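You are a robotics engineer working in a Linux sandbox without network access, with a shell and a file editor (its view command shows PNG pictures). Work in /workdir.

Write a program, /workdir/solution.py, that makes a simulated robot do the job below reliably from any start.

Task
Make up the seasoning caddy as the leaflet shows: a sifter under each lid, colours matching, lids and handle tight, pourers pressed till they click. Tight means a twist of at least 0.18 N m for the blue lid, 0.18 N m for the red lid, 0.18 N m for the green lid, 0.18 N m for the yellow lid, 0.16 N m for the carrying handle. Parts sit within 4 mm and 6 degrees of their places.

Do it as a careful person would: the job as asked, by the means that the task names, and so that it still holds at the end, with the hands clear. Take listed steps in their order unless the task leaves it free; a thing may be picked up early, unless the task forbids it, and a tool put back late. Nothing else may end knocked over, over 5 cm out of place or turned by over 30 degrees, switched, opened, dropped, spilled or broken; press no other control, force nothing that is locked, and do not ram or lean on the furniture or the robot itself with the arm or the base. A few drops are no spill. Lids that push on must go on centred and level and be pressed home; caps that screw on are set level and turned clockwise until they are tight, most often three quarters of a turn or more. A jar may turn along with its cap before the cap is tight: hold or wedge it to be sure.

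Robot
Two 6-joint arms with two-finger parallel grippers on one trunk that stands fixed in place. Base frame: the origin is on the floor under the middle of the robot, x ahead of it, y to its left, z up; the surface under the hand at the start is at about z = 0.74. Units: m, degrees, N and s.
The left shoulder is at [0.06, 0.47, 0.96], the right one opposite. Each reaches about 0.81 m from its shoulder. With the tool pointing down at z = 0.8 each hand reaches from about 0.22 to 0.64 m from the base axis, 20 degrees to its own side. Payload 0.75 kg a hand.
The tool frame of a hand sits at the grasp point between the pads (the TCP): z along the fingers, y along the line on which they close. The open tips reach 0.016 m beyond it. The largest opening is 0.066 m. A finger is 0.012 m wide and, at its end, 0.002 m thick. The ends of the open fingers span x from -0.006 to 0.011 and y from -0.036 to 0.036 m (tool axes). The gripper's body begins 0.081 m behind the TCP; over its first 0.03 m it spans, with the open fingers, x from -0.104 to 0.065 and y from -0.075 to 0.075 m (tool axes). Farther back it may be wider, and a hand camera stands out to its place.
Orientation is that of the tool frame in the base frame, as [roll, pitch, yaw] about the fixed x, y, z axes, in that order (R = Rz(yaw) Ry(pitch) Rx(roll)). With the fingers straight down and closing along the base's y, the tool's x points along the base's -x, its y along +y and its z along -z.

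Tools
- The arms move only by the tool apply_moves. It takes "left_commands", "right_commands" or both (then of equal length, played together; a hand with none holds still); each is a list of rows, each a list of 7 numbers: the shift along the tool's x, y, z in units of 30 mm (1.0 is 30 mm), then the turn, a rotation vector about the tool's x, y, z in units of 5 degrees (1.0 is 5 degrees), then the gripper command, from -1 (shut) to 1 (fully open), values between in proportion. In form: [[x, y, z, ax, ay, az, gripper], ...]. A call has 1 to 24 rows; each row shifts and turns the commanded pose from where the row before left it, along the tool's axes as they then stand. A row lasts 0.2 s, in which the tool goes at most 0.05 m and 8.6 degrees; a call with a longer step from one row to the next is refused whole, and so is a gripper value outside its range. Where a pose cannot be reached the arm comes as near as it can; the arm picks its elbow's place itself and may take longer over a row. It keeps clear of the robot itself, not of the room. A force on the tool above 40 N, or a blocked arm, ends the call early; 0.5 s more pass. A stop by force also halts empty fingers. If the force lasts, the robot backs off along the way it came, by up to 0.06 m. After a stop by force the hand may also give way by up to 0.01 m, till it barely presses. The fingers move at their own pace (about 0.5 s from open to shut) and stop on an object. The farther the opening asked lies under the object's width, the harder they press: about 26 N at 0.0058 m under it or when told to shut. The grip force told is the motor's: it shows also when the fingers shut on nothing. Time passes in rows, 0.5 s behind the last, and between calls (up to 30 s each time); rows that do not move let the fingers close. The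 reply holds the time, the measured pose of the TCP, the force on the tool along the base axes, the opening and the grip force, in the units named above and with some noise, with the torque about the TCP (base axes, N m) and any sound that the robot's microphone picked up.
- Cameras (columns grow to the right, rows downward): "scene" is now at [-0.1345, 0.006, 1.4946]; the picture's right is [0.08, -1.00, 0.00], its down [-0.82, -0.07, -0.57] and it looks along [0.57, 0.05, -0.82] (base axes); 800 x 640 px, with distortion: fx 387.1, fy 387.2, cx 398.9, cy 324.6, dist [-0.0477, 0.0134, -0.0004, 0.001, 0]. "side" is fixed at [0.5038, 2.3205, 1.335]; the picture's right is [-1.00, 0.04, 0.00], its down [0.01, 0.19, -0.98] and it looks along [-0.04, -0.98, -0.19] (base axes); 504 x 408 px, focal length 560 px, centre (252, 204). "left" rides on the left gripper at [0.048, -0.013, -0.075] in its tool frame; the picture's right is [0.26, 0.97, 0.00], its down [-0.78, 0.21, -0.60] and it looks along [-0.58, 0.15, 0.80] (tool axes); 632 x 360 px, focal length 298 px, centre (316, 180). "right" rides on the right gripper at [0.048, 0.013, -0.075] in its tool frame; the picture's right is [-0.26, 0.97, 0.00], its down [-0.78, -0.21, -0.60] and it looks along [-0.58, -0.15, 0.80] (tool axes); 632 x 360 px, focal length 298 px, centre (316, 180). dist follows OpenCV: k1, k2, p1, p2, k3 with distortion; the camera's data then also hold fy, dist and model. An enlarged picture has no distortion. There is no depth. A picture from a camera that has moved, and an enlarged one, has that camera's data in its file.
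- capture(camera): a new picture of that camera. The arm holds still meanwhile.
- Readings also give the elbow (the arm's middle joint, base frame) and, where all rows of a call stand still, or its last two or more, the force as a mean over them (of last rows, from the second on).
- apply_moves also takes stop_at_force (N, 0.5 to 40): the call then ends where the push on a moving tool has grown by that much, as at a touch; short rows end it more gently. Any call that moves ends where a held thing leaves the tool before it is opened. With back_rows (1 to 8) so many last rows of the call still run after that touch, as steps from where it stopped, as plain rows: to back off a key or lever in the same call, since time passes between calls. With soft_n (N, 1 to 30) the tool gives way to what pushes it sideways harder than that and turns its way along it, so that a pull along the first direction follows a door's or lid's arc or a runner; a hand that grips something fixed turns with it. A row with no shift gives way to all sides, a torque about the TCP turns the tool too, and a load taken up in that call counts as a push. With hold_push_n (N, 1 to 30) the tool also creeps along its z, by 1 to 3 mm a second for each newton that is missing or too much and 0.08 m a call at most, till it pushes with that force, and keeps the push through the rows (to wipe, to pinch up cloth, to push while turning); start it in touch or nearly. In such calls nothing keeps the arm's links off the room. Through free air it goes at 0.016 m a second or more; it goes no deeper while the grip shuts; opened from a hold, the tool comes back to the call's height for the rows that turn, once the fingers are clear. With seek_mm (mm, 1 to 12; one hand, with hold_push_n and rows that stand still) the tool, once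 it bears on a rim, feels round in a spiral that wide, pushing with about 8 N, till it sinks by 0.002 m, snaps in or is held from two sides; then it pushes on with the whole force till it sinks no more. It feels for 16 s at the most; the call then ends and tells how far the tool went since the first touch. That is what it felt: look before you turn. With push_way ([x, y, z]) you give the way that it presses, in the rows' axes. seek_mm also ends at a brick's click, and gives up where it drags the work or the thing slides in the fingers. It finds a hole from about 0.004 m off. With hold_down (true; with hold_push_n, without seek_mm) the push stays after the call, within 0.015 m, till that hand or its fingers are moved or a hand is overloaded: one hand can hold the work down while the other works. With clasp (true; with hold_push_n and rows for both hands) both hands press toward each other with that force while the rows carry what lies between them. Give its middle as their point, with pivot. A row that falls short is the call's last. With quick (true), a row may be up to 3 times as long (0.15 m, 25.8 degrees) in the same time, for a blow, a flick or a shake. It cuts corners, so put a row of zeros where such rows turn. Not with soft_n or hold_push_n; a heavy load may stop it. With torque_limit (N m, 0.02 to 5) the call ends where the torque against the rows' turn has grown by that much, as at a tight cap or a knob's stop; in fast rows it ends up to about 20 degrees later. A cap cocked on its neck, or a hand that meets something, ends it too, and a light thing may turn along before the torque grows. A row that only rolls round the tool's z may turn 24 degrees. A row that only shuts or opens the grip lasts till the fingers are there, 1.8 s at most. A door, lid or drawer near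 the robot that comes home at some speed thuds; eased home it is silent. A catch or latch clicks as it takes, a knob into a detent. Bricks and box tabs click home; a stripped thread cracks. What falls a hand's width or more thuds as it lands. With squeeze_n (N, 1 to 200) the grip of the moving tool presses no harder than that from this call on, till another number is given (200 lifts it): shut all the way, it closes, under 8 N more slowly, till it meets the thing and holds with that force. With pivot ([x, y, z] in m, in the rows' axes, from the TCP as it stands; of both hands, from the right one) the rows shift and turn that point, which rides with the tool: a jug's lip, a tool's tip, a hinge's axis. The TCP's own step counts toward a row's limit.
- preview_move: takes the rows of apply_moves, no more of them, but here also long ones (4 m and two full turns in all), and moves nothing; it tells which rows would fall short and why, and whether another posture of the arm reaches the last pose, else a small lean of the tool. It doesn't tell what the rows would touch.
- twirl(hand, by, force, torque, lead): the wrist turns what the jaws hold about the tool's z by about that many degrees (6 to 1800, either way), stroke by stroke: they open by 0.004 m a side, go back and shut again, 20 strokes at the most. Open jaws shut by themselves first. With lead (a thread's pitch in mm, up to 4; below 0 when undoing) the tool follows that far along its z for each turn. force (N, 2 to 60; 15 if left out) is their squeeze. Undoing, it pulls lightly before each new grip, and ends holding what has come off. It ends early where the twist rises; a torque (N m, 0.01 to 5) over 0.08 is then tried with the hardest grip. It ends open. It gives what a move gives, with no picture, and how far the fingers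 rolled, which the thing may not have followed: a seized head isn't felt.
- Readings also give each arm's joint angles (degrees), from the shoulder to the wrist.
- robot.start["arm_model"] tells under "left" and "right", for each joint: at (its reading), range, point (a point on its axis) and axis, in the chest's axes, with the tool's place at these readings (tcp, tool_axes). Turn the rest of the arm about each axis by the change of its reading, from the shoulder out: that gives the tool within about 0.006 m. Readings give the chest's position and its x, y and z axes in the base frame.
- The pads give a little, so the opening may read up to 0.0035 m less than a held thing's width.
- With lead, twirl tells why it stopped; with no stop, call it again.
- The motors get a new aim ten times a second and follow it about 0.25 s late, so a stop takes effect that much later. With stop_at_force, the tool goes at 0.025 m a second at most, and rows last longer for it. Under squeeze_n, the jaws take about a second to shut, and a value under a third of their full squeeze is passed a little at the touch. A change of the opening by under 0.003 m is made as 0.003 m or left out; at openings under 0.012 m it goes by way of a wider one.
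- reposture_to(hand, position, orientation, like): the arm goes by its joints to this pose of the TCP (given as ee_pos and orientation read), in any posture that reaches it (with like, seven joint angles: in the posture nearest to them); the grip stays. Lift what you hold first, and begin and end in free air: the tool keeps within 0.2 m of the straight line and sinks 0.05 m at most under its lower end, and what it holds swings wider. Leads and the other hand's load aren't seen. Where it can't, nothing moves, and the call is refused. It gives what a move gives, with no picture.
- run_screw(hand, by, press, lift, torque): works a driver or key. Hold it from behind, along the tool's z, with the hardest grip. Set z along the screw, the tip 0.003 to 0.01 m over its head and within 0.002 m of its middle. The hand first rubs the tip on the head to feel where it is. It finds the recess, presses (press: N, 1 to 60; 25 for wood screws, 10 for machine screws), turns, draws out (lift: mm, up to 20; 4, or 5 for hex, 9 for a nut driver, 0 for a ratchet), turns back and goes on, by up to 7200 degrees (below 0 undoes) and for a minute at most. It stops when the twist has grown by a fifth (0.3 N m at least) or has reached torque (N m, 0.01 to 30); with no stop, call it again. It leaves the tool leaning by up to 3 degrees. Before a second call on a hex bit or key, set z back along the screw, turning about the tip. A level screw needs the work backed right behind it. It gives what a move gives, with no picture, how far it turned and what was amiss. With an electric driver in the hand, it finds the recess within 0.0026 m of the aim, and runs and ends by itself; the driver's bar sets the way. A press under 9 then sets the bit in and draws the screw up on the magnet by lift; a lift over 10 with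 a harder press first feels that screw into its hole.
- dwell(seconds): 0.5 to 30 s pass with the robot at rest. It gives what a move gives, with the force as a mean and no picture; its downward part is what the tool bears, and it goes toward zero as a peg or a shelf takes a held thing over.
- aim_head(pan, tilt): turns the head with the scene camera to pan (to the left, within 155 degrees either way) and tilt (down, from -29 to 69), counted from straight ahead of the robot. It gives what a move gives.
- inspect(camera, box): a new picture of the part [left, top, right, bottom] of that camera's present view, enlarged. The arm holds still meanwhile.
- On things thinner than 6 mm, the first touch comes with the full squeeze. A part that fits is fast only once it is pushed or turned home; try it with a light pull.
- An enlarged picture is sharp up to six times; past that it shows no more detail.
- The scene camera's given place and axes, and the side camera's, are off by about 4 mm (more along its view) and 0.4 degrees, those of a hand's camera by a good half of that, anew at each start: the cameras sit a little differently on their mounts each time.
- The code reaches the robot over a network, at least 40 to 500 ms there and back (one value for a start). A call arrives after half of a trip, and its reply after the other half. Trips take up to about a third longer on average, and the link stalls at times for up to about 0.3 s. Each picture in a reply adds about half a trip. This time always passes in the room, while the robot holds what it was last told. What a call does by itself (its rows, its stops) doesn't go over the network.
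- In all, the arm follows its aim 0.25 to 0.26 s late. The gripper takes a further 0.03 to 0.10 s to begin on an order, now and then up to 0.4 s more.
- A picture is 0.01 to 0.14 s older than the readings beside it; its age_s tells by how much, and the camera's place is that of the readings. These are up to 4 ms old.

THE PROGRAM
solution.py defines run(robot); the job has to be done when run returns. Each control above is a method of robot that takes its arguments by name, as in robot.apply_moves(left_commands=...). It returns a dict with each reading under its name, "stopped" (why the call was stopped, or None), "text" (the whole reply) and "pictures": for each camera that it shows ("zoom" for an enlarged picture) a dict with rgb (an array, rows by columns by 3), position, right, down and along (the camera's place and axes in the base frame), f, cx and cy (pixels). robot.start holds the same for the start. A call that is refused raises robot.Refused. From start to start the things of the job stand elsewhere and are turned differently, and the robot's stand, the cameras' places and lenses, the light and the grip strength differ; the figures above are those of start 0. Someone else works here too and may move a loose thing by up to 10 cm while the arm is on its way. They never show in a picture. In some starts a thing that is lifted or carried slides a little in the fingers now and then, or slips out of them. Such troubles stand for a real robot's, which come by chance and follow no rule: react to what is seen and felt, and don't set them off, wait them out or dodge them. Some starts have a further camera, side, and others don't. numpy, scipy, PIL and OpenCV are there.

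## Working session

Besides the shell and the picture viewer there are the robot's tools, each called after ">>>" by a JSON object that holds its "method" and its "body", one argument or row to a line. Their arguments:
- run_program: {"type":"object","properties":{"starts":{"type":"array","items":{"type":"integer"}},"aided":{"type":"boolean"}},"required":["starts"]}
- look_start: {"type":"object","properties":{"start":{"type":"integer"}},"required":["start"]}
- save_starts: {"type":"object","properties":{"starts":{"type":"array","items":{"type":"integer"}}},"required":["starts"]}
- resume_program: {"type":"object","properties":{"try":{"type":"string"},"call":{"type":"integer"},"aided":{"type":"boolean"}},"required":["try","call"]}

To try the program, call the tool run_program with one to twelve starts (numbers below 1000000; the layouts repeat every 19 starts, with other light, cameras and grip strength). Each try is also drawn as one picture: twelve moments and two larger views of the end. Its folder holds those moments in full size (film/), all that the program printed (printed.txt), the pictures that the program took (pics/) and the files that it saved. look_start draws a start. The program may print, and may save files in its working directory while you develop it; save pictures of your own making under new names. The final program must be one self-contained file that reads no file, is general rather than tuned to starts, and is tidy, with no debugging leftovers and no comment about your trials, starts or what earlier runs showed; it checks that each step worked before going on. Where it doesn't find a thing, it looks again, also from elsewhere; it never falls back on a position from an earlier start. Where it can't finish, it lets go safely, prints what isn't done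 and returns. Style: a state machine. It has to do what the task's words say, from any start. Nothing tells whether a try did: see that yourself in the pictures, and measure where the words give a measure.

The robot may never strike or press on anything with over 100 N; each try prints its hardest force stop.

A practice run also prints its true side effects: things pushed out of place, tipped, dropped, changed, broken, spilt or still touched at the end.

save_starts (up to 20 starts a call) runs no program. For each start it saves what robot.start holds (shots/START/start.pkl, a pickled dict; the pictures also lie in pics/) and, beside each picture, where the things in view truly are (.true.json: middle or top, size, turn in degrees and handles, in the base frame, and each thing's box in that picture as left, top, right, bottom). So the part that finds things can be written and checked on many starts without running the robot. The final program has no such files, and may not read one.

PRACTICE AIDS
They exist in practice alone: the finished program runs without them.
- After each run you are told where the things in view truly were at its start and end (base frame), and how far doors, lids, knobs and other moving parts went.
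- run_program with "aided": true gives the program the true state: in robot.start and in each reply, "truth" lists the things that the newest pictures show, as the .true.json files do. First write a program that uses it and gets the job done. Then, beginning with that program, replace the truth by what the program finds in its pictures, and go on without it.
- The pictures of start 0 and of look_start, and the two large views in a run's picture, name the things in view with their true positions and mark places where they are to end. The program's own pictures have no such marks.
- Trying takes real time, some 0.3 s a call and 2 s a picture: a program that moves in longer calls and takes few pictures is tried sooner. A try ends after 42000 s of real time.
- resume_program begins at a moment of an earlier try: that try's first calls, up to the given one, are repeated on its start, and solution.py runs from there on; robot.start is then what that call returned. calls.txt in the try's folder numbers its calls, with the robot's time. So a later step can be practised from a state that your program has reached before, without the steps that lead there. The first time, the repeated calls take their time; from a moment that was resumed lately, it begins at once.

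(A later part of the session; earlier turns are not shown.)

```bash
cd /workdir && cat src/80_job*
```

```text
# ---------------------------------------------------------------- the job

PITCH = 0.003
# In N m: the twist that counts as tight, and what at least is allowed for the friction in the wrist.
TIGHT, LEAST_IDLE_TWIST = 0.18, 0.15
# Downward pushes in N: to seat a part, to keep a jar from turning along, and to make a pourer click.
SEATING_PUSH = 4.0
SCREW_PUSHES = (9.0, 13.0)
PRESS_PUSHES = (0, 6, 12, 16, 20, 24, 27, 30, 32)
# Where a part is tried again when it has met the rim of its seat.
RETRY_OFFSETS = [np.zeros(3), np.zeros(3), *(0.0013 * heading(np.array([0, 180, 90, 270]) * DEG))]
ATTEMPTS = 6


class Job:
    """The state machine. Each state is a method that does its work and returns the next state."""

    def __init__(self, robot):
        self.robot = robot
        self.hands = [Hand(robot, side) for side in SIDES]
        self.eye = Eye(robot)
        self.world = None
        self.steps = list(ASSEMBLY)
        self.hand = self.source = None
        self.slides = 0
        self.failures = Counter()

    def run(self, state):
        while state:
            try:
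                state = state()
            except (Trouble, self.robot.Refused) as trouble:
                print(f"{self.doing()}: {trouble}")
                self.failures[len(self.steps)] += 1
                state = self.recover

    def doing(self):
        return step_name(*self.steps[0]) if self.steps else "clearing the hands"

    # -- moves that mind the room

    def other(self, hand):
        return self.hands[hand is self.hands[0]]

    def upper_first(self):
        return sorted(self.hands, key=lambda hand: -hand.pose()[0][2])

    def travel(self, hand, q, opening=None):
        """Takes a hand over everything to these joint readings."""
        hand.opening = opening or hand.opening
        other = self.other(hand)
        route = None if q is None else plan_route(hand, Relief(self.world), hand.q, q, max(hand.opening, hand.width),
                                                  other.points(other.q, other.width))
        if route is None:
            raise Trouble(f"no free way for the {hand.name} hand")
        hand.run([q for a, b in itertools.pairwise(route) for q in joint_steps(a, b)])

    def hover(self, stance, point, height):
        """Takes the open hand at least this high over a stance, and returns its view of a point there."""
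        self.travel(stance.hand, viewpoint(Relief(self.world), stance, point, height), OPEN)
        return stance.hand.look()

    def descend(self, stance, p, R, height):
        """Takes a hand to this height over a pose near a stance, and straight down to that pose."""
        hand = stance.hand
        q = hand.solve(p, R, stance.q)
        self.travel(hand, q if q is None else raised(hand, q, p[2] + height), None if hand.held else stance.opening)
        hand.move(p + 0.02 * UP, R)
        hand.settle(p, R)

    def reach(self, stance, part):
        """Takes the open hand down round a part that lies a little off where a stance expects it."""
        self.descend(stance, grasp_point(part, stance.grasp, stance.R), stance.R, clearance(part, stance))

    def park(self, *hands):
        for hand in hands or self.upper_first():
            if not hand.parked():
                self.travel(hand, hand.rest)
                hand.restart(hand.rest)

    # -- looks at the caddy

    def see_caddy(self, hand, view):
        """Brings the caddy's pose up to date from a hand's view. Returns whether it has stayed where it was."""
        last, other = self.world.caddy, self.other(hand)
        covering = ([hand.carried()] if hand.held else []) + ([] if other.parked() else [other])
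        if not follow_caddy(self.world, view, covering):
            raise Trouble(f"the {hand.name} camera does not make out the caddy")
        return norm(self.world.caddy.p - last.p) + 0.15 * abs(wrap(self.world.caddy.yaw - last.yaw)) < 0.008

    def see_seated(self, view, part):
        """A part on the caddy as a view shows it, near the pose given."""
        view = view.without(self.world.before(part, view.p))
        found = fit_part([view], part, np.diag([0.0015, 0.0015, 0.003]), np.diag([1, 1, 0]) * DEG,
                         (0.005, 0.003, 0.002, 0.001, 0.001))[0]
        if found.plainness(view) < PLAIN:
            raise Trouble(f"the {part} is not seen on its seat")
        return found

    def sight_top(self, stance):
        """Hovers over a stance, and returns the part of the present step upright where the camera sees it."""
        part, site = self.steps[0]
        top = self.world.on_caddy(part.kind, site)
        view = self.hover(stance, top.mark, clearance(top, stance))
        if not self.see_caddy(stance.hand, view):
            raise Trouble("the caddy has moved")
        top = self.see_seated(view, self.world.on_caddy(part.kind, site)).righted()
        self.world.fit(top, site)
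        return top

    def to_go(self, part):
        """How far the part of the present step stands above its home."""
        return part.p[2] - self.world.caddy.site(self.steps[0][1], SEATS[part.kind].home)[2]

    # -- states: getting ready

    def set_up(self):
        """Takes stock of the table, and calibrates each hand on the caddy."""
        for hand in self.hands:
            hand.restart(hand.rest)
        world = self.eye.first_survey()
        self.eye.survey(world, SIDES)
        for hand in self.hands:
            hand.calibrate(world.caddy)
        self.world = world
        return self.survey

    def survey(self):
        self.park()
        if not self.steps:
            return self.finish
        part, site = self.steps[0]
        self.eye.survey(self.world, SIDES if self.world.missing else [USUAL_SIDE[part.kind]])
        return self.slide

    def slide(self):
        """Draws the caddy to where both hands can work on it."""
        part, site = self.steps[0]
        path = plan_slide(self.world) if self.slides < 8 else None
        hand, pinch, count = plan_pinch(self.world, self.hands, path) if path else (None, None, 0)
        if hand is None:
            return self.fasten if (part.kind, site) in self.world.fitted else self.fetch
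        self.slides += 1
        wall = pinch[0]
        p, R = pinch_pose(path[0], *pinch)
        stance = Stance(0, hand, None, p, R, hand.solve(p, R), wall.width + 0.016)
        if not self.see_caddy(hand, self.hover(stance, p, 0.04)):
            raise Trouble("the caddy has moved")
        self.descend(stance, *pinch_pose(self.world.caddy, *pinch), 0.04)
        hand.close_on(wall.width)
        hand.run(hand.path([pinch_pose(caddy, *pinch) for caddy in path[1:count]]), free=False)
        hand.release(stance.opening)
        self.world.caddy = path[count - 1]
        hand.rise(0.04)
        return self.survey

    # -- states: bringing a part

    def candidates(self):
        """The loose parts that would do for the present step."""
        wanted = self.steps[0][0]
        return [part for part in self.world.loose if (part.kind, part.colour) == (wanted.kind, wanted.colour)]

    def target(self):
        part, site = self.steps[0]
        return self.world.seat(part, site, SEATS[part.kind].rest)

    def search(self):
        """Looks over the table with the hands' cameras for a part that the scene camera does not show."""
        for hand in self.hands:
            for spot, q in plan_lookouts(self.world, hand):
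                self.travel(hand, q, OPEN)
                find_missing(self.world, hand.look(), [self.steps[0][0]], spot, 0.16)
                if self.candidates():
                    self.park()
                    return self.fetch
            self.park()
        raise Trouble("it is nowhere to be seen")

    def fetch(self):
        """Picks the part up so that the same hand can seat it."""
        if not self.candidates():
            return self.search
        plans = [(plan_transfer(self.hands, Relief(self.world, [part]), part, self.target()), part)
                 for part in self.candidates()]
        plans = [(*plan, part) for plan, part in plans if plan]
        if not plans:
            return self.relay
        _, stance, _, part = min(plans, key=lambda plan: plan[0])
        self.pick(part, stance)
        return self.place

    def relay(self):
        """Moves the part to a spot from which a hand can seat it."""
        for part in self.candidates():
            plan = plan_relay(self.world, self.hands, Relief(self.world, [part]), part, self.target())
            if plan:
                _, pick, drop, spot = plan
                self.pick(part, pick)
                self.set_down(drop, spot)
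                return self.survey
        raise Trouble("no hand can bring it")

    def pick(self, part, stance):
        self.hand = hand = stance.hand
        found = refind(self.world, self.hover(stance, part.mark, clearance(part, stance)), part, 0.009)
        if found is None:
            raise Trouble(f"the {hand.name} camera does not see it where it was")
        stance = stance._replace(R=between(part.axis, found.axis) @ stance.R)
        self.reach(stance, found)
        hand.take(found, stance.grasp)
        self.world.loose.remove(part)
        self.source = stance, found
        hand.rise(0.04)
        hand.check_load()

    def set_down(self, stance, part):
        """Sets what a hand holds down in the pose of this part, and lets go."""
        hand = stance.hand
        self.descend(stance, *hand.placing(part.p, stance.R, part.axis), 0.035)
        hand.release(stance.opening)
        self.world.loose.append(part)
        hand.rise(clearance(part, stance))

    def place(self):
        """Brings the held part over its seat, sets it in, and looks whether it sits there."""
        hand, (part, site) = self.hand, self.steps[0]
        seat = SEATS[part.kind]
        for _ in range(3):
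            options = stances(hand, Relief(self.world), self.target(), hand.grasp, 0.035)
            if not options:
                raise Trouble(f"the {hand.name} hand cannot reach its seat")
            stance = min(options, key=lambda stance: stance.cost + 0.2 * norm(stance.q - hand.q))
            p, R = hand.placing(self.world.seat(part, site, seat.entry + 0.016).p, stance.R)
            self.travel(hand, hand.solve(p, R, stance.q))
            view = hand.look()
            hand.see_load(view)
            if self.see_caddy(hand, view):
                break
        else:
            raise Trouble("the caddy keeps moving")
        self.insert(hand, stance.R)
        seated = hand.carried()
        hand.release(stance.opening)
        self.world.fit(seated, site)
        hand.rise(clearance(seated, stance))
        view = self.hover(stance, seated.mark, clearance(seated, stance))
        del self.world.fitted[part.kind, site]
        self.see_caddy(hand, view.without([seated]))
        target = self.target()
        found = self.see_seated(view, target)
        if norm((found.p - target.p)[:2]) > 0.003 or found.p[2] > target.p[2] + 0.003 or found.axis[2] < np.cos(5 * DEG):
            self.world.loose.append(found)
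            raise Trouble("it does not sit in its seat")
        self.world.fit(part.posed(at_height((found.mark + seated.mark) / 2, target.p[2])), site)
        return self.fasten

    def insert(self, hand, near):
        """Lowers the held part into its seat, trying again where it meets the rim."""
        part, site = self.steps[0]
        seat = SEATS[part.kind]

        def pose(height):
            return hand.placing(self.world.seat(part, site, height).p + offset, near)

        def is_down():
            return hand.carried().p[2] < self.target().p[2] + 0.0025

        for offset in RETRY_OFFSETS:
            hand.move(*pose(seat.entry + 0.008))
            view = hand.look()
            hand.see_load(view)
            self.see_caddy(hand, view)
            hand.settle(*pose(seat.entry + 0.004))
            hand.move(*pose(seat.rest - 0.002), step=0.005, free=False)
            if is_down():
                return
            hand.move(*pose(seat.rest - 0.002), force=-SEATING_PUSH * UP, free=False)
            if is_down():
                return hand.ease()
            hand.move(*pose(seat.entry + 0.014), free=False)
        raise Trouble("it does not go into its seat")

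    # -- states: fastening a part

    def fasten(self):
        kind = self.steps[0][0].kind
        return {"lid": self.screw, "handle": self.screw, "pourer": self.press}.get(kind, self.step_done)

    def at_site(self):
        """The relief without the parts at the present step's site."""
        return Relief(self.world, [key for key in self.world.fitted if key[1] == self.steps[0][1]])

    def screw(self):
        """Runs a lid or the handle down its thread. The handle comes tight so, as the caddy holds against it."""
        part, site = self.steps[0]
        run = plan_stroke(self.hands, self.at_site(), self.world.on_caddy(part.kind, site))
        if run is None:
            raise Trouble("no hand can turn it")
        self.park(self.other(run[0].hand))
        cap = self.sight_top(run[0])
        for push in SCREW_PUSHES:
            tight = self.turn(run, cap, push)
            cap = self.sight_top(run[0])
            if part.kind == "lid" and self.to_go(cap) < 0.0018:
                break
            if tight and self.to_go(cap) < 0.0025:
                return self.step_done
        if part.kind == "handle":
            raise Trouble("it does not come tight")
        return self.tighten

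    def tighten(self):
        """One hand holds a jar while the other twists its lid tight."""
        site = self.steps[0][1]
        jar, lid = self.world.on_caddy("jar", site), self.world.on_caddy("lid", site)
        plan = plan_tightening(self.hands, self.at_site(), jar, lid)
        if plan is None:
            raise Trouble("the hands cannot both reach it")
        _, hold, run = plan
        holder, turner = hold.hand, run[0].hand
        self.park(turner)
        self.reach(hold, jar.posed(at_height(self.sight_top(hold).p, jar.p[2])))
        holder.close_on(width_at(jar, hold.grasp.height))
        tight = self.turn(run, self.sight_top(run[0]), 0.0)
        lid = self.sight_top(run[0])
        self.park(turner)
        holder.release(hold.opening)
        holder.rise(clearance(lid, hold))
        if not tight or self.to_go(lid) > 0.004:
            raise Trouble("it does not come tight")
        return self.step_done

    def turn(self, run, cap, push):
        """Turns a cap home, stroke by stroke, and takes the hand off. Returns whether it was felt to be tight."""
        hand = run[0].hand
        self.reach(run[0], cap)
        hand.run(hand.path([(grasp_point(cap, stance.grasp, stance.R), stance.R) for stance in run[1:5]]))
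        limit = max(hand.twist(), LEAST_IDLE_TWIST) + TIGHT
        sinking, over = PITCH * swept(run) / (2 * np.pi), 0
        for _ in np.arange(0, max(self.to_go(cap), 0) + 0.0015, sinking):
            over += hand.stroke(run, cap, push, limit)
            cap = cap.shifted(-np.clip(self.to_go(cap), 0, sinking) * UP)
            if over >= 2:
                break
        self.world.fit(cap, self.steps[0][1])
        hand.rise(clearance(cap, run[0]))
        return over >= 2

    def press(self):
        """Presses a pourer by its collar, with a fingertip on each side of its spout, till it clicks."""
        part, site = self.steps[0]
        options = plan_pick(self.hands, self.at_site(), self.world.on_caddy(part.kind, site), PRESS)
        if not options:
            raise Trouble("no hand can press it")
        stance = options[0]
        hand, R = stance.hand, stance.R
        self.park(self.other(hand))
        pourer = self.sight_top(stance)
        # Leaning fingers bear with a corner of their tips.
        p = grasp_point(pourer, stance.grasp, R) - 0.004 * min(stance.grasp.angle / (15 * DEG), 1) * R[:, 0]
        self.descend(stance._replace(opening=0.014), p + 0.004 * UP, R, 0.035)
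        for push in PRESS_PUSHES:
            hand.run([hand.solve(p, R, stance.q)], force=-push * UP, free=False)
            clicked = "snap" in hand.reply["text"]
            if clicked:
                break
        hand.move(p + 0.01 * UP, R, free=False)
        hand.rise(0.025)
        if not clicked:
            raise Trouble("it does not click")
        self.sight_top(stance)
        return self.step_done

    def step_done(self):
        print(f"{self.doing()}: done")
        self.steps.pop(0)
        for hand in self.hands:
            hand.mishaps.clear()
        return self.survey

    # -- states: trouble, and the end

    def recover(self):
        """Takes the hands off the work after a failure, and puts back what they hold."""
        failures = self.failures[len(self.steps)]
        if failures > ATTEMPTS + 2:
            return self.give_up
        for hand in self.upper_first() if self.world else []:
            if not hand.parked():
                hand.mishaps.append(hand.pose()[1])
                hand.withdraw()
            if hand.held:
                self.set_down(*self.source)
            self.park(hand)
            hand.restart(hand.rest)
        if failures >= ATTEMPTS:
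            return self.give_up
        return self.survey if self.world else self.set_up

    def give_up(self):
        print("Not done:", ", ".join(step_name(*step) for step in self.steps) or "clearing the hands")

    def finish(self):
        print("The caddy is made up.")


def run(robot):
    job = Job(robot)
    job.run(job.set_up)
```

```bash
cd /workdir && cat src/45_parts* src/50_hand*
```

```text
# ---------------------------------------------------------------- parts

def profile(*corners):
    """The outline of a turned piece from its foot up, given as (radius, height) in mm."""
    return 0.001 * np.array(corners, float).T


# The room that each kind of part takes up.
BULK = {
    "jar": profile((23, 0), (23, 52), (18.5, 56), (18.5, 70)),
    "cruet": profile((22.2, 0), (22.2, 72), (12, 90), (12, 104)),
    "holder": profile((15, 0), (15, 61)),
    "sifter": profile((18.7, 0), (18.7, 10)),
    "lid": profile((23.3, 0), (23.3, 22.6)),
    "pourer": profile((6.8, 0), (6.8, 10.2), (12.9, 10.3), (12.9, 20), (3.5, 23), (2.3, 40.5)),
    "handle": profile((7, 0), (7, 119.9), (9, 120), (17, 126), (17, 144), (13, 148)),
    "sleeve": profile((11.5, 0), (11.5, 23)),
    "stud": profile((11, 0), (11, 2), (4, 2.1), (4, 17)),
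}
# The pieces of it that a camera makes out, with their colour (None: the part's own).
LOOKS = {
    "jar": [(None, profile((23, 19.4), (23, 45.2)))],
    "cruet": [(None, profile((22.2, 23.3), (22.2, 50.5)))],
    "holder": [("steel", profile((14.7, 0), (14.7, 57))), ("steel", profile((12.9, 60.5), (0, 60.5))),
               ("black", profile((2.8, 61), (0, 61)))],
    "sifter": [(None, profile((18.5, 9.8), (0, 9.8)))],
    "lid": [(None, profile((0, 0), (23.3, 0), (23.3, 22.6), (0, 22.6)))],
    "pourer": [(None, profile((0, 0), (6, 0), (6.8, 1.5), (6.8, 10.3), (12.9, 10.3), (12.9, 20), (3.5, 23))),
               ("steel", profile((3.5, 23), (2.3, 40.5), (0, 40.5)))],
    "handle": [(None, profile((9, 120), (17, 126), (17, 144), (13, 148), (0, 148))),
               ("steel", profile((0, 0), (7, 0), (7, 120)))],
}
# The contrast from which a part counts as seen; for a held part, from which it may lie so, and surely does.
PLAIN, FAINT, PLAIN_IN_HAND = 0.42, 0.36, 0.58


class Part(Outlined):
    """A turned part: where the middle of its foot is, and its axis from there to its top."""

    def __init__(self, kind, colour, p=(0, 0, 0), axis=UP):
        self.kind, self.colour = kind, colour
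        self.p, self.axis = np.array(p, float), unit(axis)
        self.radius, self.height = BULK[kind].max(1)

    def __str__(self):
        return self.kind if self.colour in ("steel", "white", "wood") else f"{self.colour} {self.kind}"

    @property
    def middle(self):
        return self.at(self.height / 2)

    @property
    def mark(self):
        """The middle of the piece by which it is best made out."""
        return self.at(LOOKS[self.kind][0][1][1].mean())

    @property
    def upright(self):
        return self.axis[2] > 0.7

    def at(self, height):
        return self.p + height * self.axis

    def posed(self, p, axis=UP, height=0.0):
        """The same part with this axis, and with the point at this height on it at p."""
        return Part(self.kind, self.colour, p - height * unit(axis), axis)

    def shifted(self, shift):
        return self.posed(self.p + shift, self.axis)

    def turned(self, R, height):
        """The same part turned about the point at this height on its axis."""
        return self.posed(self.at(height), R @ self.axis, height)

    def righted(self):
        """The same part turned upright about its mark."""
        return self.posed(self.mark, UP, norm(self.mark - self.p))

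    def into(self, p, R):
        """The same part in the frame at p with the axes R."""
        return self.posed((self.p - p) @ R, self.axis @ R)

    def out_of(self, p, R):
        """The same part, which is given in the frame at p with the axes R, in the base frame."""
        return self.posed(p + R @ self.p, R @ self.axis)

    def holds(self, points, shape, margin=0.0):
        """Whether points lie within a profile of the part, grown by a margin."""
        d = points - self.p
        z = d @ self.axis
        r = np.sqrt(np.maximum(np.sum(d * d, -1) - z * z, 0))
        return (r < np.interp(z, shape[1], shape[0]) + margin) & (z > shape[1, 0] - margin) & (z < shape[1, -1] + margin)

    def rings(self, step=1.0, count=16):
        """Rings of points on its surface, at each corner of its bulk and at most a step apart."""
        radii, heights = BULK[self.kind]
        z = np.union1d(heights, np.arange(0, self.height, step))
        ring = heading(np.arange(count) * 2 * np.pi / count) @ between(UP, self.axis).T
        return self.p + z[:, None, None] * self.axis + np.interp(z, heights, radii)[:, None, None] * ring

    def hide_in(self, view, grow=3):
        rings = self.rings()
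        for pair in zip(rings, rings[1:]):
            view.hide(np.vstack(pair), grow)

    def edges(self, eye):
        sight = eye - self.p
        height = sight @ self.axis
        u = unit(sight - height * self.axis)
        v, away = np.cross(self.axis, u), max(sight @ u, 1e-6)
        groups = []
        for colour, shape in LOOKS[self.kind]:
            rows = []
            r, z = shape
            dr, dz = unit(np.diff(shape).T).T
            for k in np.nonzero(r)[0]:
                angles = np.linspace(0, 2 * np.pi, int(12 + 1700 * r[k]), endpoint=False)
                out = np.outer(np.cos(angles), u) + np.outer(np.sin(angles), v)
                # A rim shows as an outline where just one of the faces that meet there faces the eye.
                below, above = ((dz[j] * (away * np.cos(angles) - r[k]) - dr[j] * (height - z[k])) / norm(sight)
                                if 0 <= j < len(dr) else -np.ones_like(angles) for j in (k - 1, k))
                for j, way, shown in ((k - 1, -1, (below > 0.15) & (above < 0)), (k, 1, (above > 0.15) & (below < 0))):
                    rows += [(self.at(z[k]) + r[k] * o, way * (dr[j] * o + dz[j] * self.axis), np.cross(self.axis, o))
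                             for o in out[shown]]
            for k in np.nonzero(dz > 0.1)[0]:
                slope = dr[k] / dz[k]
                c = (r[k] + slope * (height - z[k])) / away
                for o in [c * u + side * np.sqrt(1 - c * c) * v for side in (1, -1)] if abs(c) < 1 else []:
                    rows += [(self.at(z[k] + h) + (r[k] + slope * h) * o, -o, dr[k] * o + dz[k] * self.axis)
                             for h in np.arange(0.001, z[k + 1] - z[k], 0.0025 * norm(sight) / away)]
            if not rows:
                continue
            points, inward, along = np.array(rows).transpose(1, 0, 2)
            shown = np.ones(len(points), bool)
            if self.kind in ("pourer", "handle"):
                to_eye = unit(eye - points)
                outward = unit(np.cross(to_eye, along))
                outward *= -np.sign(np.sum(outward * inward, 1))[:, None]
                run = np.arange(-0.04, 0.04, 0.001)
                rays = (points + 0.0008 * outward)[:, None] + to_eye[:, None] * run[:, None]
                shown = ~np.any(self.holds(rays, shape) | self.holds(rays, BULK[self.kind]) & (run > 0), 1)
            if shown.any():
                groups.append((points[shown], inward[shown], along[shown], colour or self.colour))
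        return groups


def width_at(part, height):
    return 2 * np.interp(height, *BULK[part.kind][::-1])


def fit_part(views, part, shift, lean, reaches=(0.003, 0.002, 0.001, 0.001)):
    """Fits a part's pose to its edges in some views.

    The columns of shift and lean span how far its middle is expected to be off and turned.
    Returns the part as fitted, and the share of its edges in sight that fit.
    """
    first, x = part, np.zeros(6)

    def moved(x):
        return first.posed(first.middle + shift @ x[:3], rot(lean @ x[3:]) @ first.axis, first.height / 2)

    for reach in reaches:
        sizes = [max(2.0, reach * view.scale(first.middle)) for view in views]
        traces = [part.trace(view, size) for view, size in zip(views, sizes)]

        def residual(x):
            now = moved(x)
            turn = between(part.axis, now.axis)
            return np.concatenate([misfit(view, now.p + (t[0] - part.p) @ turn.T, *t[1:3]) * min(1.0, 3 / size)
                                   for view, t, size in zip(views, traces, sizes)]), x
        x = gauss_newton(residual, x, 2, 0.6)[0]
        fitting = np.sum(np.abs(residual(x)[0]) < 1.2)
        part = moved(x)
    return part, fitting / max(sum(t[3] for t in traces), 25)


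def resting_poses(part, point, yaws):
    """Ways in which a part may rest with its thickest place over a point of the floor."""
    if part.kind == "pourer":
        return [part.posed(point + part.radius * UP, heading(yaw), 0.015) for yaw in yaws]
    if part.kind == "handle":
        return [part.posed(point + part.radius * UP, heading(yaw) + 0.04 * UP, 0.135) for yaw in yaws]
    return [part.posed(point)]


def fit_resting(views, part, reaches=(0.003, 0.002, 0.001, 0.001)):
    """Fits the pose of a part that is known to rest on a floor."""
    if part.kind in ("pourer", "handle"):
        lean = np.stack([5 * DEG * UP, 3 * DEG * np.cross(part.axis, UP), 0 * UP], 1)
        return fit_part(views, part, np.diag([0.004, 0.004, 0.001]), lean, reaches)
    return fit_part(views, part, np.diag([0.004, 0.004, 0.0003]), np.zeros((3, 3)), reaches)


def find_resting(view, part, floor):
    """The best match in a view for a part that rests on one of these floor points, and its contrast."""
    centre = floor.mean(0)
    shifts = floor - centre
    yaws = np.arange(0, 360, 6 if part.kind == "handle" else 20) * DEG
    poses = resting_poses(part, centre, yaws)
    scores = np.zeros((len(poses), len(shifts)))
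    colour = blur(likeness(view.rgb, part.colour) * (1 - view.hidden), 0.002 * view.scale(centre))
    for k, pose in enumerate(poses):
        points, inward = pose.edges(view.p)[0][:2]
        likely = sample(colour, view.project((points + 0.003 * inward)[::6] + shifts[:, None])).mean(1) > 0.2
        if likely.any():
            scores[k, likely] = pose.contrast(view, shifts[likely], 0.0025, 3)
    best = (None, 0.0)
    for _ in range(6):
        k, j = np.unravel_index(scores.argmax(), scores.shape)
        if scores[k, j] <= 0.6 * best[1]:
            break
        near = resting_poses(part, floor[j], yaws[k] + (yaws[1] - yaws[0]) * np.array([-0.5, 0, 0.5]))
        found = fit_resting([view], search(view, near, 0.003, 0.0015)[0])[0]
        score = found.plainness(view)
        best = max(best, (found, score), key=lambda match: match[1])
        alike = np.abs(wrap(yaws[:len(poses)] - yaws[k])) < 25 * DEG
        scores[np.ix_(alike, norm(shifts - shifts[j]) < 0.008)] = 0
    return best


# ---------------------------------------------------------------- hands

def box(xs, ys, zs, step=0.012):
    """Points that fill the faces of a box."""
    axes = [np.linspace(a, b, int(np.ceil((b - a) / step)) + 1) for a, b in (xs, ys, zs)]
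    points = np.array(list(itertools.product(*axes)))
    return points[np.any((points == points.min(0)) | (points == points.max(0)), 1)]


TIP = 0.016
FINGER_X = 0.0025
# A finger's sections from its tip up: height over the tip, half its width, and where its two faces lie.
FINGER = np.array([[0.0, 0.0052, 0.0, 0.002], [0.052, 0.0215, 0.0045, 0.019], [0.063, 0.031, 0.0055, 0.023],
                   [0.095, 0.024, 0.008, 0.023]])
BODY = np.vstack([box((-0.024, 0.024), (-0.076, 0.076), (-0.104, -0.077)),
                  box((-0.035, 0.03), (-0.032, 0.032), (-0.23, -0.104)),
                  box((-0.037, 0.027), (-0.024, 0.024), (-0.014, 0.014)) @ rot_y(-27 * DEG) + [-0.072, 0, -0.126],
                  box((0.024, 0.066), (-0.026, 0.026), (-0.097, -0.071))])


def finger_points(opening, side):
    """Points on the edges and faces of one finger, in the tool frame."""
    heights = np.r_[np.arange(0, 0.03, 0.003), np.arange(0.03, FINGER[-1, 0], 0.008)]
    half, *faces = (np.interp(heights, FINGER[:, 0], FINGER[:, k]) for k in (1, 2, 3))
    return np.vstack([np.stack([FINGER_X + x * half, side * (opening / 2 + face), TIP - heights], 1)
                      for x in (-1, 0, 1) for face in faces])


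@functools.cache
def fingers(opening):
    return np.vstack([finger_points(opening, 1), finger_points(opening, -1)])


class Hand(Arm):
    """An arm with its camera."""

    def __init__(self, robot, name):
        super().__init__(robot, name)
        self.gain = None
        self.sightings = []
        self.held = self.grasp = None
        self.mishaps = []
        self.picture_offset = self.pose_in(robot.start["pictures"][name])[0] - chain(self.q)[0]
        self.rest = self.solve(np.array([0.22, -0.66 * self.side, 1.05]), hand_axes(-50 * DEG * self.side))

    def body(self, q):
        """Points on the gripper's body and under the forearm, at these joint readings."""
        p, R = self.pose(q)
        joints = self.shoulder + chain(q)[2]
        return np.vstack([p + BODY @ R.T, np.linspace(joints[2], p - TOOL * R[:, 2], 20) - 0.05 * UP])

    def points(self, q, opening):
        """Points on the whole hand and on what it holds."""
        p, R = self.pose(q)
        load = self.held.rings(0.012).reshape(-1, 3) if self.held else np.zeros((0, 3))
        return np.vstack([self.body(q), p + np.vstack([fingers(opening), load]) @ R.T])

    # -- camera

    def pose_in(self, picture):
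        """The tool's pose from the shoulder, as the motors told it when the picture was taken."""
        view = View(picture)
        R = view.R @ self.lens_axes.T
        return view.p - R @ self.lens - self.shoulder, R

    def look(self):
        picture = self.robot.capture(camera=self.name)["pictures"][self.name]
        p, R = self.pose_in(picture)
        q = inverse(p - self.picture_offset, R, self.q)
        self.q = self.q if q is None else q
        if self.gain is None:
            self.gain = ROOM_GREY / np.percentile(picture["rgb"].reshape(-1, 3), 60, axis=0)
        view = View(picture, self.camera(), self.gain)
        self.hide_fingers(view)
        return view

    def hide_fingers(self, view):
        p, R = self.pose()
        for side in (1, -1):
            points = finger_points(self.width + 0.002, side)
            view.hide(p + points[points[:, 2] > -0.03] @ R.T, 2)
            view.hide(p + points[(points[:, 2] < -0.02) & (points[:, 2] > -0.06)] @ R.T, 2)

    def hide_in(self, view):
        p, R = self.pose()
        self.hide_fingers(view)
        view.hide(p + BODY[BODY[:, 2] > -0.15] @ R.T, 4)

    def frames(self, q, point):
        """Whether a point lies well inside the camera's picture at these joint readings."""
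        place, axes = self.camera(q)
        ray = (point - place) @ axes
        return bool(np.all(np.abs(ray[:2]) < ray[2] * np.array([0.8, 0.45])))

    def sighting_poses(self, caddy, count):
        """Joint readings from which the camera sees the caddy, as unlike one another as can be."""
        random = np.random.default_rng(0)
        corners = caddy.place(np.array([[x, y, 0] for x in (-0.11, 0.11) for y in (-0.05, 0.05)]))
        lens, axes = self.mount()
        body = BODY[::7]
        toward = bearing(caddy.p - self.shoulder)
        options = []
        for _ in range(6000):
            way, tilt, roll = random.uniform([-1.5, -10 * DEG, -1.6], [1.5, 35 * DEG, 1.6])
            R = hand_axes(toward + way, tilt) @ rot_z(roll)
            sight = unit((R @ axes) @ [*random.uniform([-0.35, -0.25], [0.35, 0.1]), 1])
            p = caddy.p - random.uniform(0.24, 0.42) * sight - R @ lens
            points = p + body @ R.T
            if p[2] < 0.92 or p[2] > 1.08 or p[0] < 0.25 or points[:, 0].max() > caddy.p[0] + 0.08:
                continue
            q = self.solve(p, R, margin=8 * DEG)
            if q is not None and abs(q[3]) < 60 * DEG:
                def rays(c):
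                    place, turn = self.camera(q, c)
                    return (unit(corners - place) @ turn).ravel()
                c = self.calibration
                options.append((q, np.stack([rays(c + step) - rays(c) for step in np.diag(CALIBRATION_SPREAD)], 1)))
                if len(options) == 120:
                    break
        info, chosen = 1e-6 * np.eye(len(CALIBRATION_SPREAD)), []
        for _ in range(min(count, len(options))):
            q, J = options.pop(int(np.argmax([np.linalg.slogdet(info + J.T @ J)[1] for _, J in options])))
            info += J.T @ J
            chosen.append(q)
        tour = [self.q]
        while chosen:
            tour.append(chosen.pop(int(np.argmin([np.abs(q - tour[-1]).max() for q in chosen]))))
        return tour[1:]

    def sight(self, caddy):
        """Adds a view of the caddy, whose place is known, to the calibration. False if it is not made out."""
        view = self.look()
        for _ in range(1 if self.sightings else 2):
            seen, _ = search_caddy(view, caddy.p, 0.08, caddy.yaw + np.arange(-12, 13, 2) * DEG)
            if not self.sightings:
                self.gain = BAMBOO / seen.colour(view)
                view.rgb = view.raw * np.float32(self.gain)
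        view = view.moved(np.r_[0, 0, caddy.yaw - seen.yaw, caddy.p - seen.p], seen.p)
        view, edges, share = register(view, caddy)
        if share < 0.6 or len(edges[0]) < 120:
            return False
        self.sightings.append((self.q, view, edges))
        self.refit()
        return True

    def calibrate(self, caddy):
        """Looks at the caddy, whose place is known, from several poses, and goes back to rest."""
        self.sightings = []
        for q in self.sighting_poses(caddy, 8):
            self.swing(q)
            self.sight(caddy)
        self.swing(self.rest)
        if len(self.sightings) < 6 or self.refit() > 0.6:
            raise Trouble(f"the {self.name} hand's views of the caddy do not agree")

    def refit(self):
        """Fits the calibration to all sightings. Returns the scatter that is left, in pixels."""
        def residual(c):
            data = []
            for q, view, edges in self.sightings:
                view.p, view.R = self.camera(q, c)
                data.append(misfit(view, *edges))
            return np.concatenate(data), 3 * c / CALIBRATION_SPREAD
        self.calibration = gauss_newton(residual, self.calibration, 3)[0]
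        return residual(self.calibration)[0].std()

    # -- moves

    def run(self, qs, **options):
        """Follows these joint readings to their end."""
        if qs is None:
            raise Trouble(f"the {self.name} hand cannot reach")
        stopped = qs and self.follow(qs, **options)
        if stopped:
            raise Trouble(f"the {self.name} hand was stopped: {stopped}")

    def move(self, p, R=None, step=0.03, **options):
        qs = self.line(p, R, step)
        self.run(qs and [self.sparing_waist(q, self.working_point(self.pose(q))) for q in qs], **options)

    def settle(self, p, R):
        """Moves to a pose near by, and again while the joints come to rest too far from it."""
        for slack in (1.0, 1.2, 1.5, 2.0, 2.0):
            self.move(p, R, step=0.012)
            off = self.working_point(self.pose()) - self.working_point((p, R))
            if norm(off[:2]) < 0.0008 * slack and abs(off[2]) < 0.0015 * slack:
                break

    def working_point(self, pose):
        return self.carried(pose).p if self.held else pose[0]

    def parked(self):
        return np.abs(self.q - self.rest).max() < 5 * DEG

    def rise(self, height):
        """Goes straight up by this height, or as much of it as the arm reaches."""
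        for share in (1.0, 0.75, 0.5, 0.25):
            qs = self.line(self.pose()[0] + share * height * UP)
            if qs:
                return self.run(qs)

    def ease(self):
        """Stops pushing and twisting, where it stands."""
        self.follow([self.q], free=False)

    def close_on(self, width, **options):
        """Shuts the fingers, and checks that they have met something of this width."""
        self.grip(0.0, **options)
        if not width - 0.0045 < self.width < width + 0.002:
            raise Trouble(f"the {self.name} hand's fingers stopped at {1000 * self.width:.1f} mm, not {1000 * width:.1f}")

    def release(self, opening):
        self.held = None
        self.grip(opening)

    def twist(self):
        """The clockwise torque that the wrist's roll puts on an upright axis, the joint's friction included."""
        axis = self.pose()[1][:, 2]
        return self.torque @ axis / axis[2]

    def stroke(self, run, cap, push, limit):
        """Goes back to the first of a run of stances, grips a cap, turns it through them and lets go.

        It turns by some 20 degrees at a time, till the twist has twice been over the limit. Returns how often it was.
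        """
        grasp = run[0].grasp
        qs = self.path([(grasp_point(cap, grasp, stance.R), stance.R) for stance in run], run[0].q)
        self.run(qs and qs[:np.argmin(norm(qs - self.q))][::-1])
        self.settle(*self.pose(qs[0]))
        self.close_on(width_at(cap, grasp.height))
        over = 0
        for rows in np.array_split(qs[1:], max(1, round(swept(run) / (20 * DEG)))):
            self.run(list(rows), force=-push * UP, free=False)
            over += self.twist() > limit
            if over == 2:
                break
        self.ease()
        self.release(run[0].opening)
        return over

    def withdraw(self):
        """Stops pushing, lets go of all but a part that it carries, and rises."""
        self.ease()
        if self.held and not self.has_load():
            self.held = None
        if not self.held and self.opening < self.width + 0.002:
            self.grip(min(self.width + 0.012, OPEN))
        self.rise(0.05 if self.held else 0.08)

    # -- what it holds

    def take(self, part, grasp):
        """Closes the fingers on a part; they draw it to the middle between them."""
        self.close_on(width_at(part, grasp.height))
        held = part.into(*self.pose())
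        self.held = held.posed(held.at(grasp.height) * [1, 0, 1], held.axis * [1, 0, 1], grasp.height)
        self.grasp = grasp

    def carried(self, pose=None):
        """The held part, where it is with the tool at this pose."""
        return self.held.out_of(*(pose or self.pose()))

    def has_load(self):
        return self.width > width_at(self.held, self.grasp.height) - 0.008

    def check_load(self):
        if not self.has_load():
            raise Trouble(f"the {self.held} has left the {self.name} hand")

    def see_load(self, view):
        """Finds out from a view how the held part now lies in the fingers."""
        self.check_load()
        p, R = self.pose()
        shift, lean = R * [0.003, 0.0007, 0.003], R * [1.5 * DEG, 4 * DEG, 1.5 * DEG]
        part = fit_part([view], self.carried(), shift, lean)[0]
        if part.clarity(view) < PLAIN_IN_HAND:
            poses = [self.carried().turned(rot(angle * DEG * R[:, 1]), self.grasp.height) for angle in range(-24, 25, 3)]
            slid = fit_part([view], search(view, poses, 0.018, 0.0015, plane=R[:, [0, 2, 1]])[0], shift, lean)[0]
            if slid.clarity(view) > max(PLAIN_IN_HAND, part.clarity(view) + 0.15):
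                part = slid
        if part.clarity(view) < FAINT:
            raise Trouble(f"the {self.held} is not made out in the {self.name} hand")
        self.held = part.into(p, R)

    def placing(self, foot, near, axis=UP):
        """The tool pose nearest to the axes `near` that puts the held part's foot there, along this axis."""
        R = between(near @ self.held.axis, axis) @ near
        return foot - R @ self.held.p, R
```

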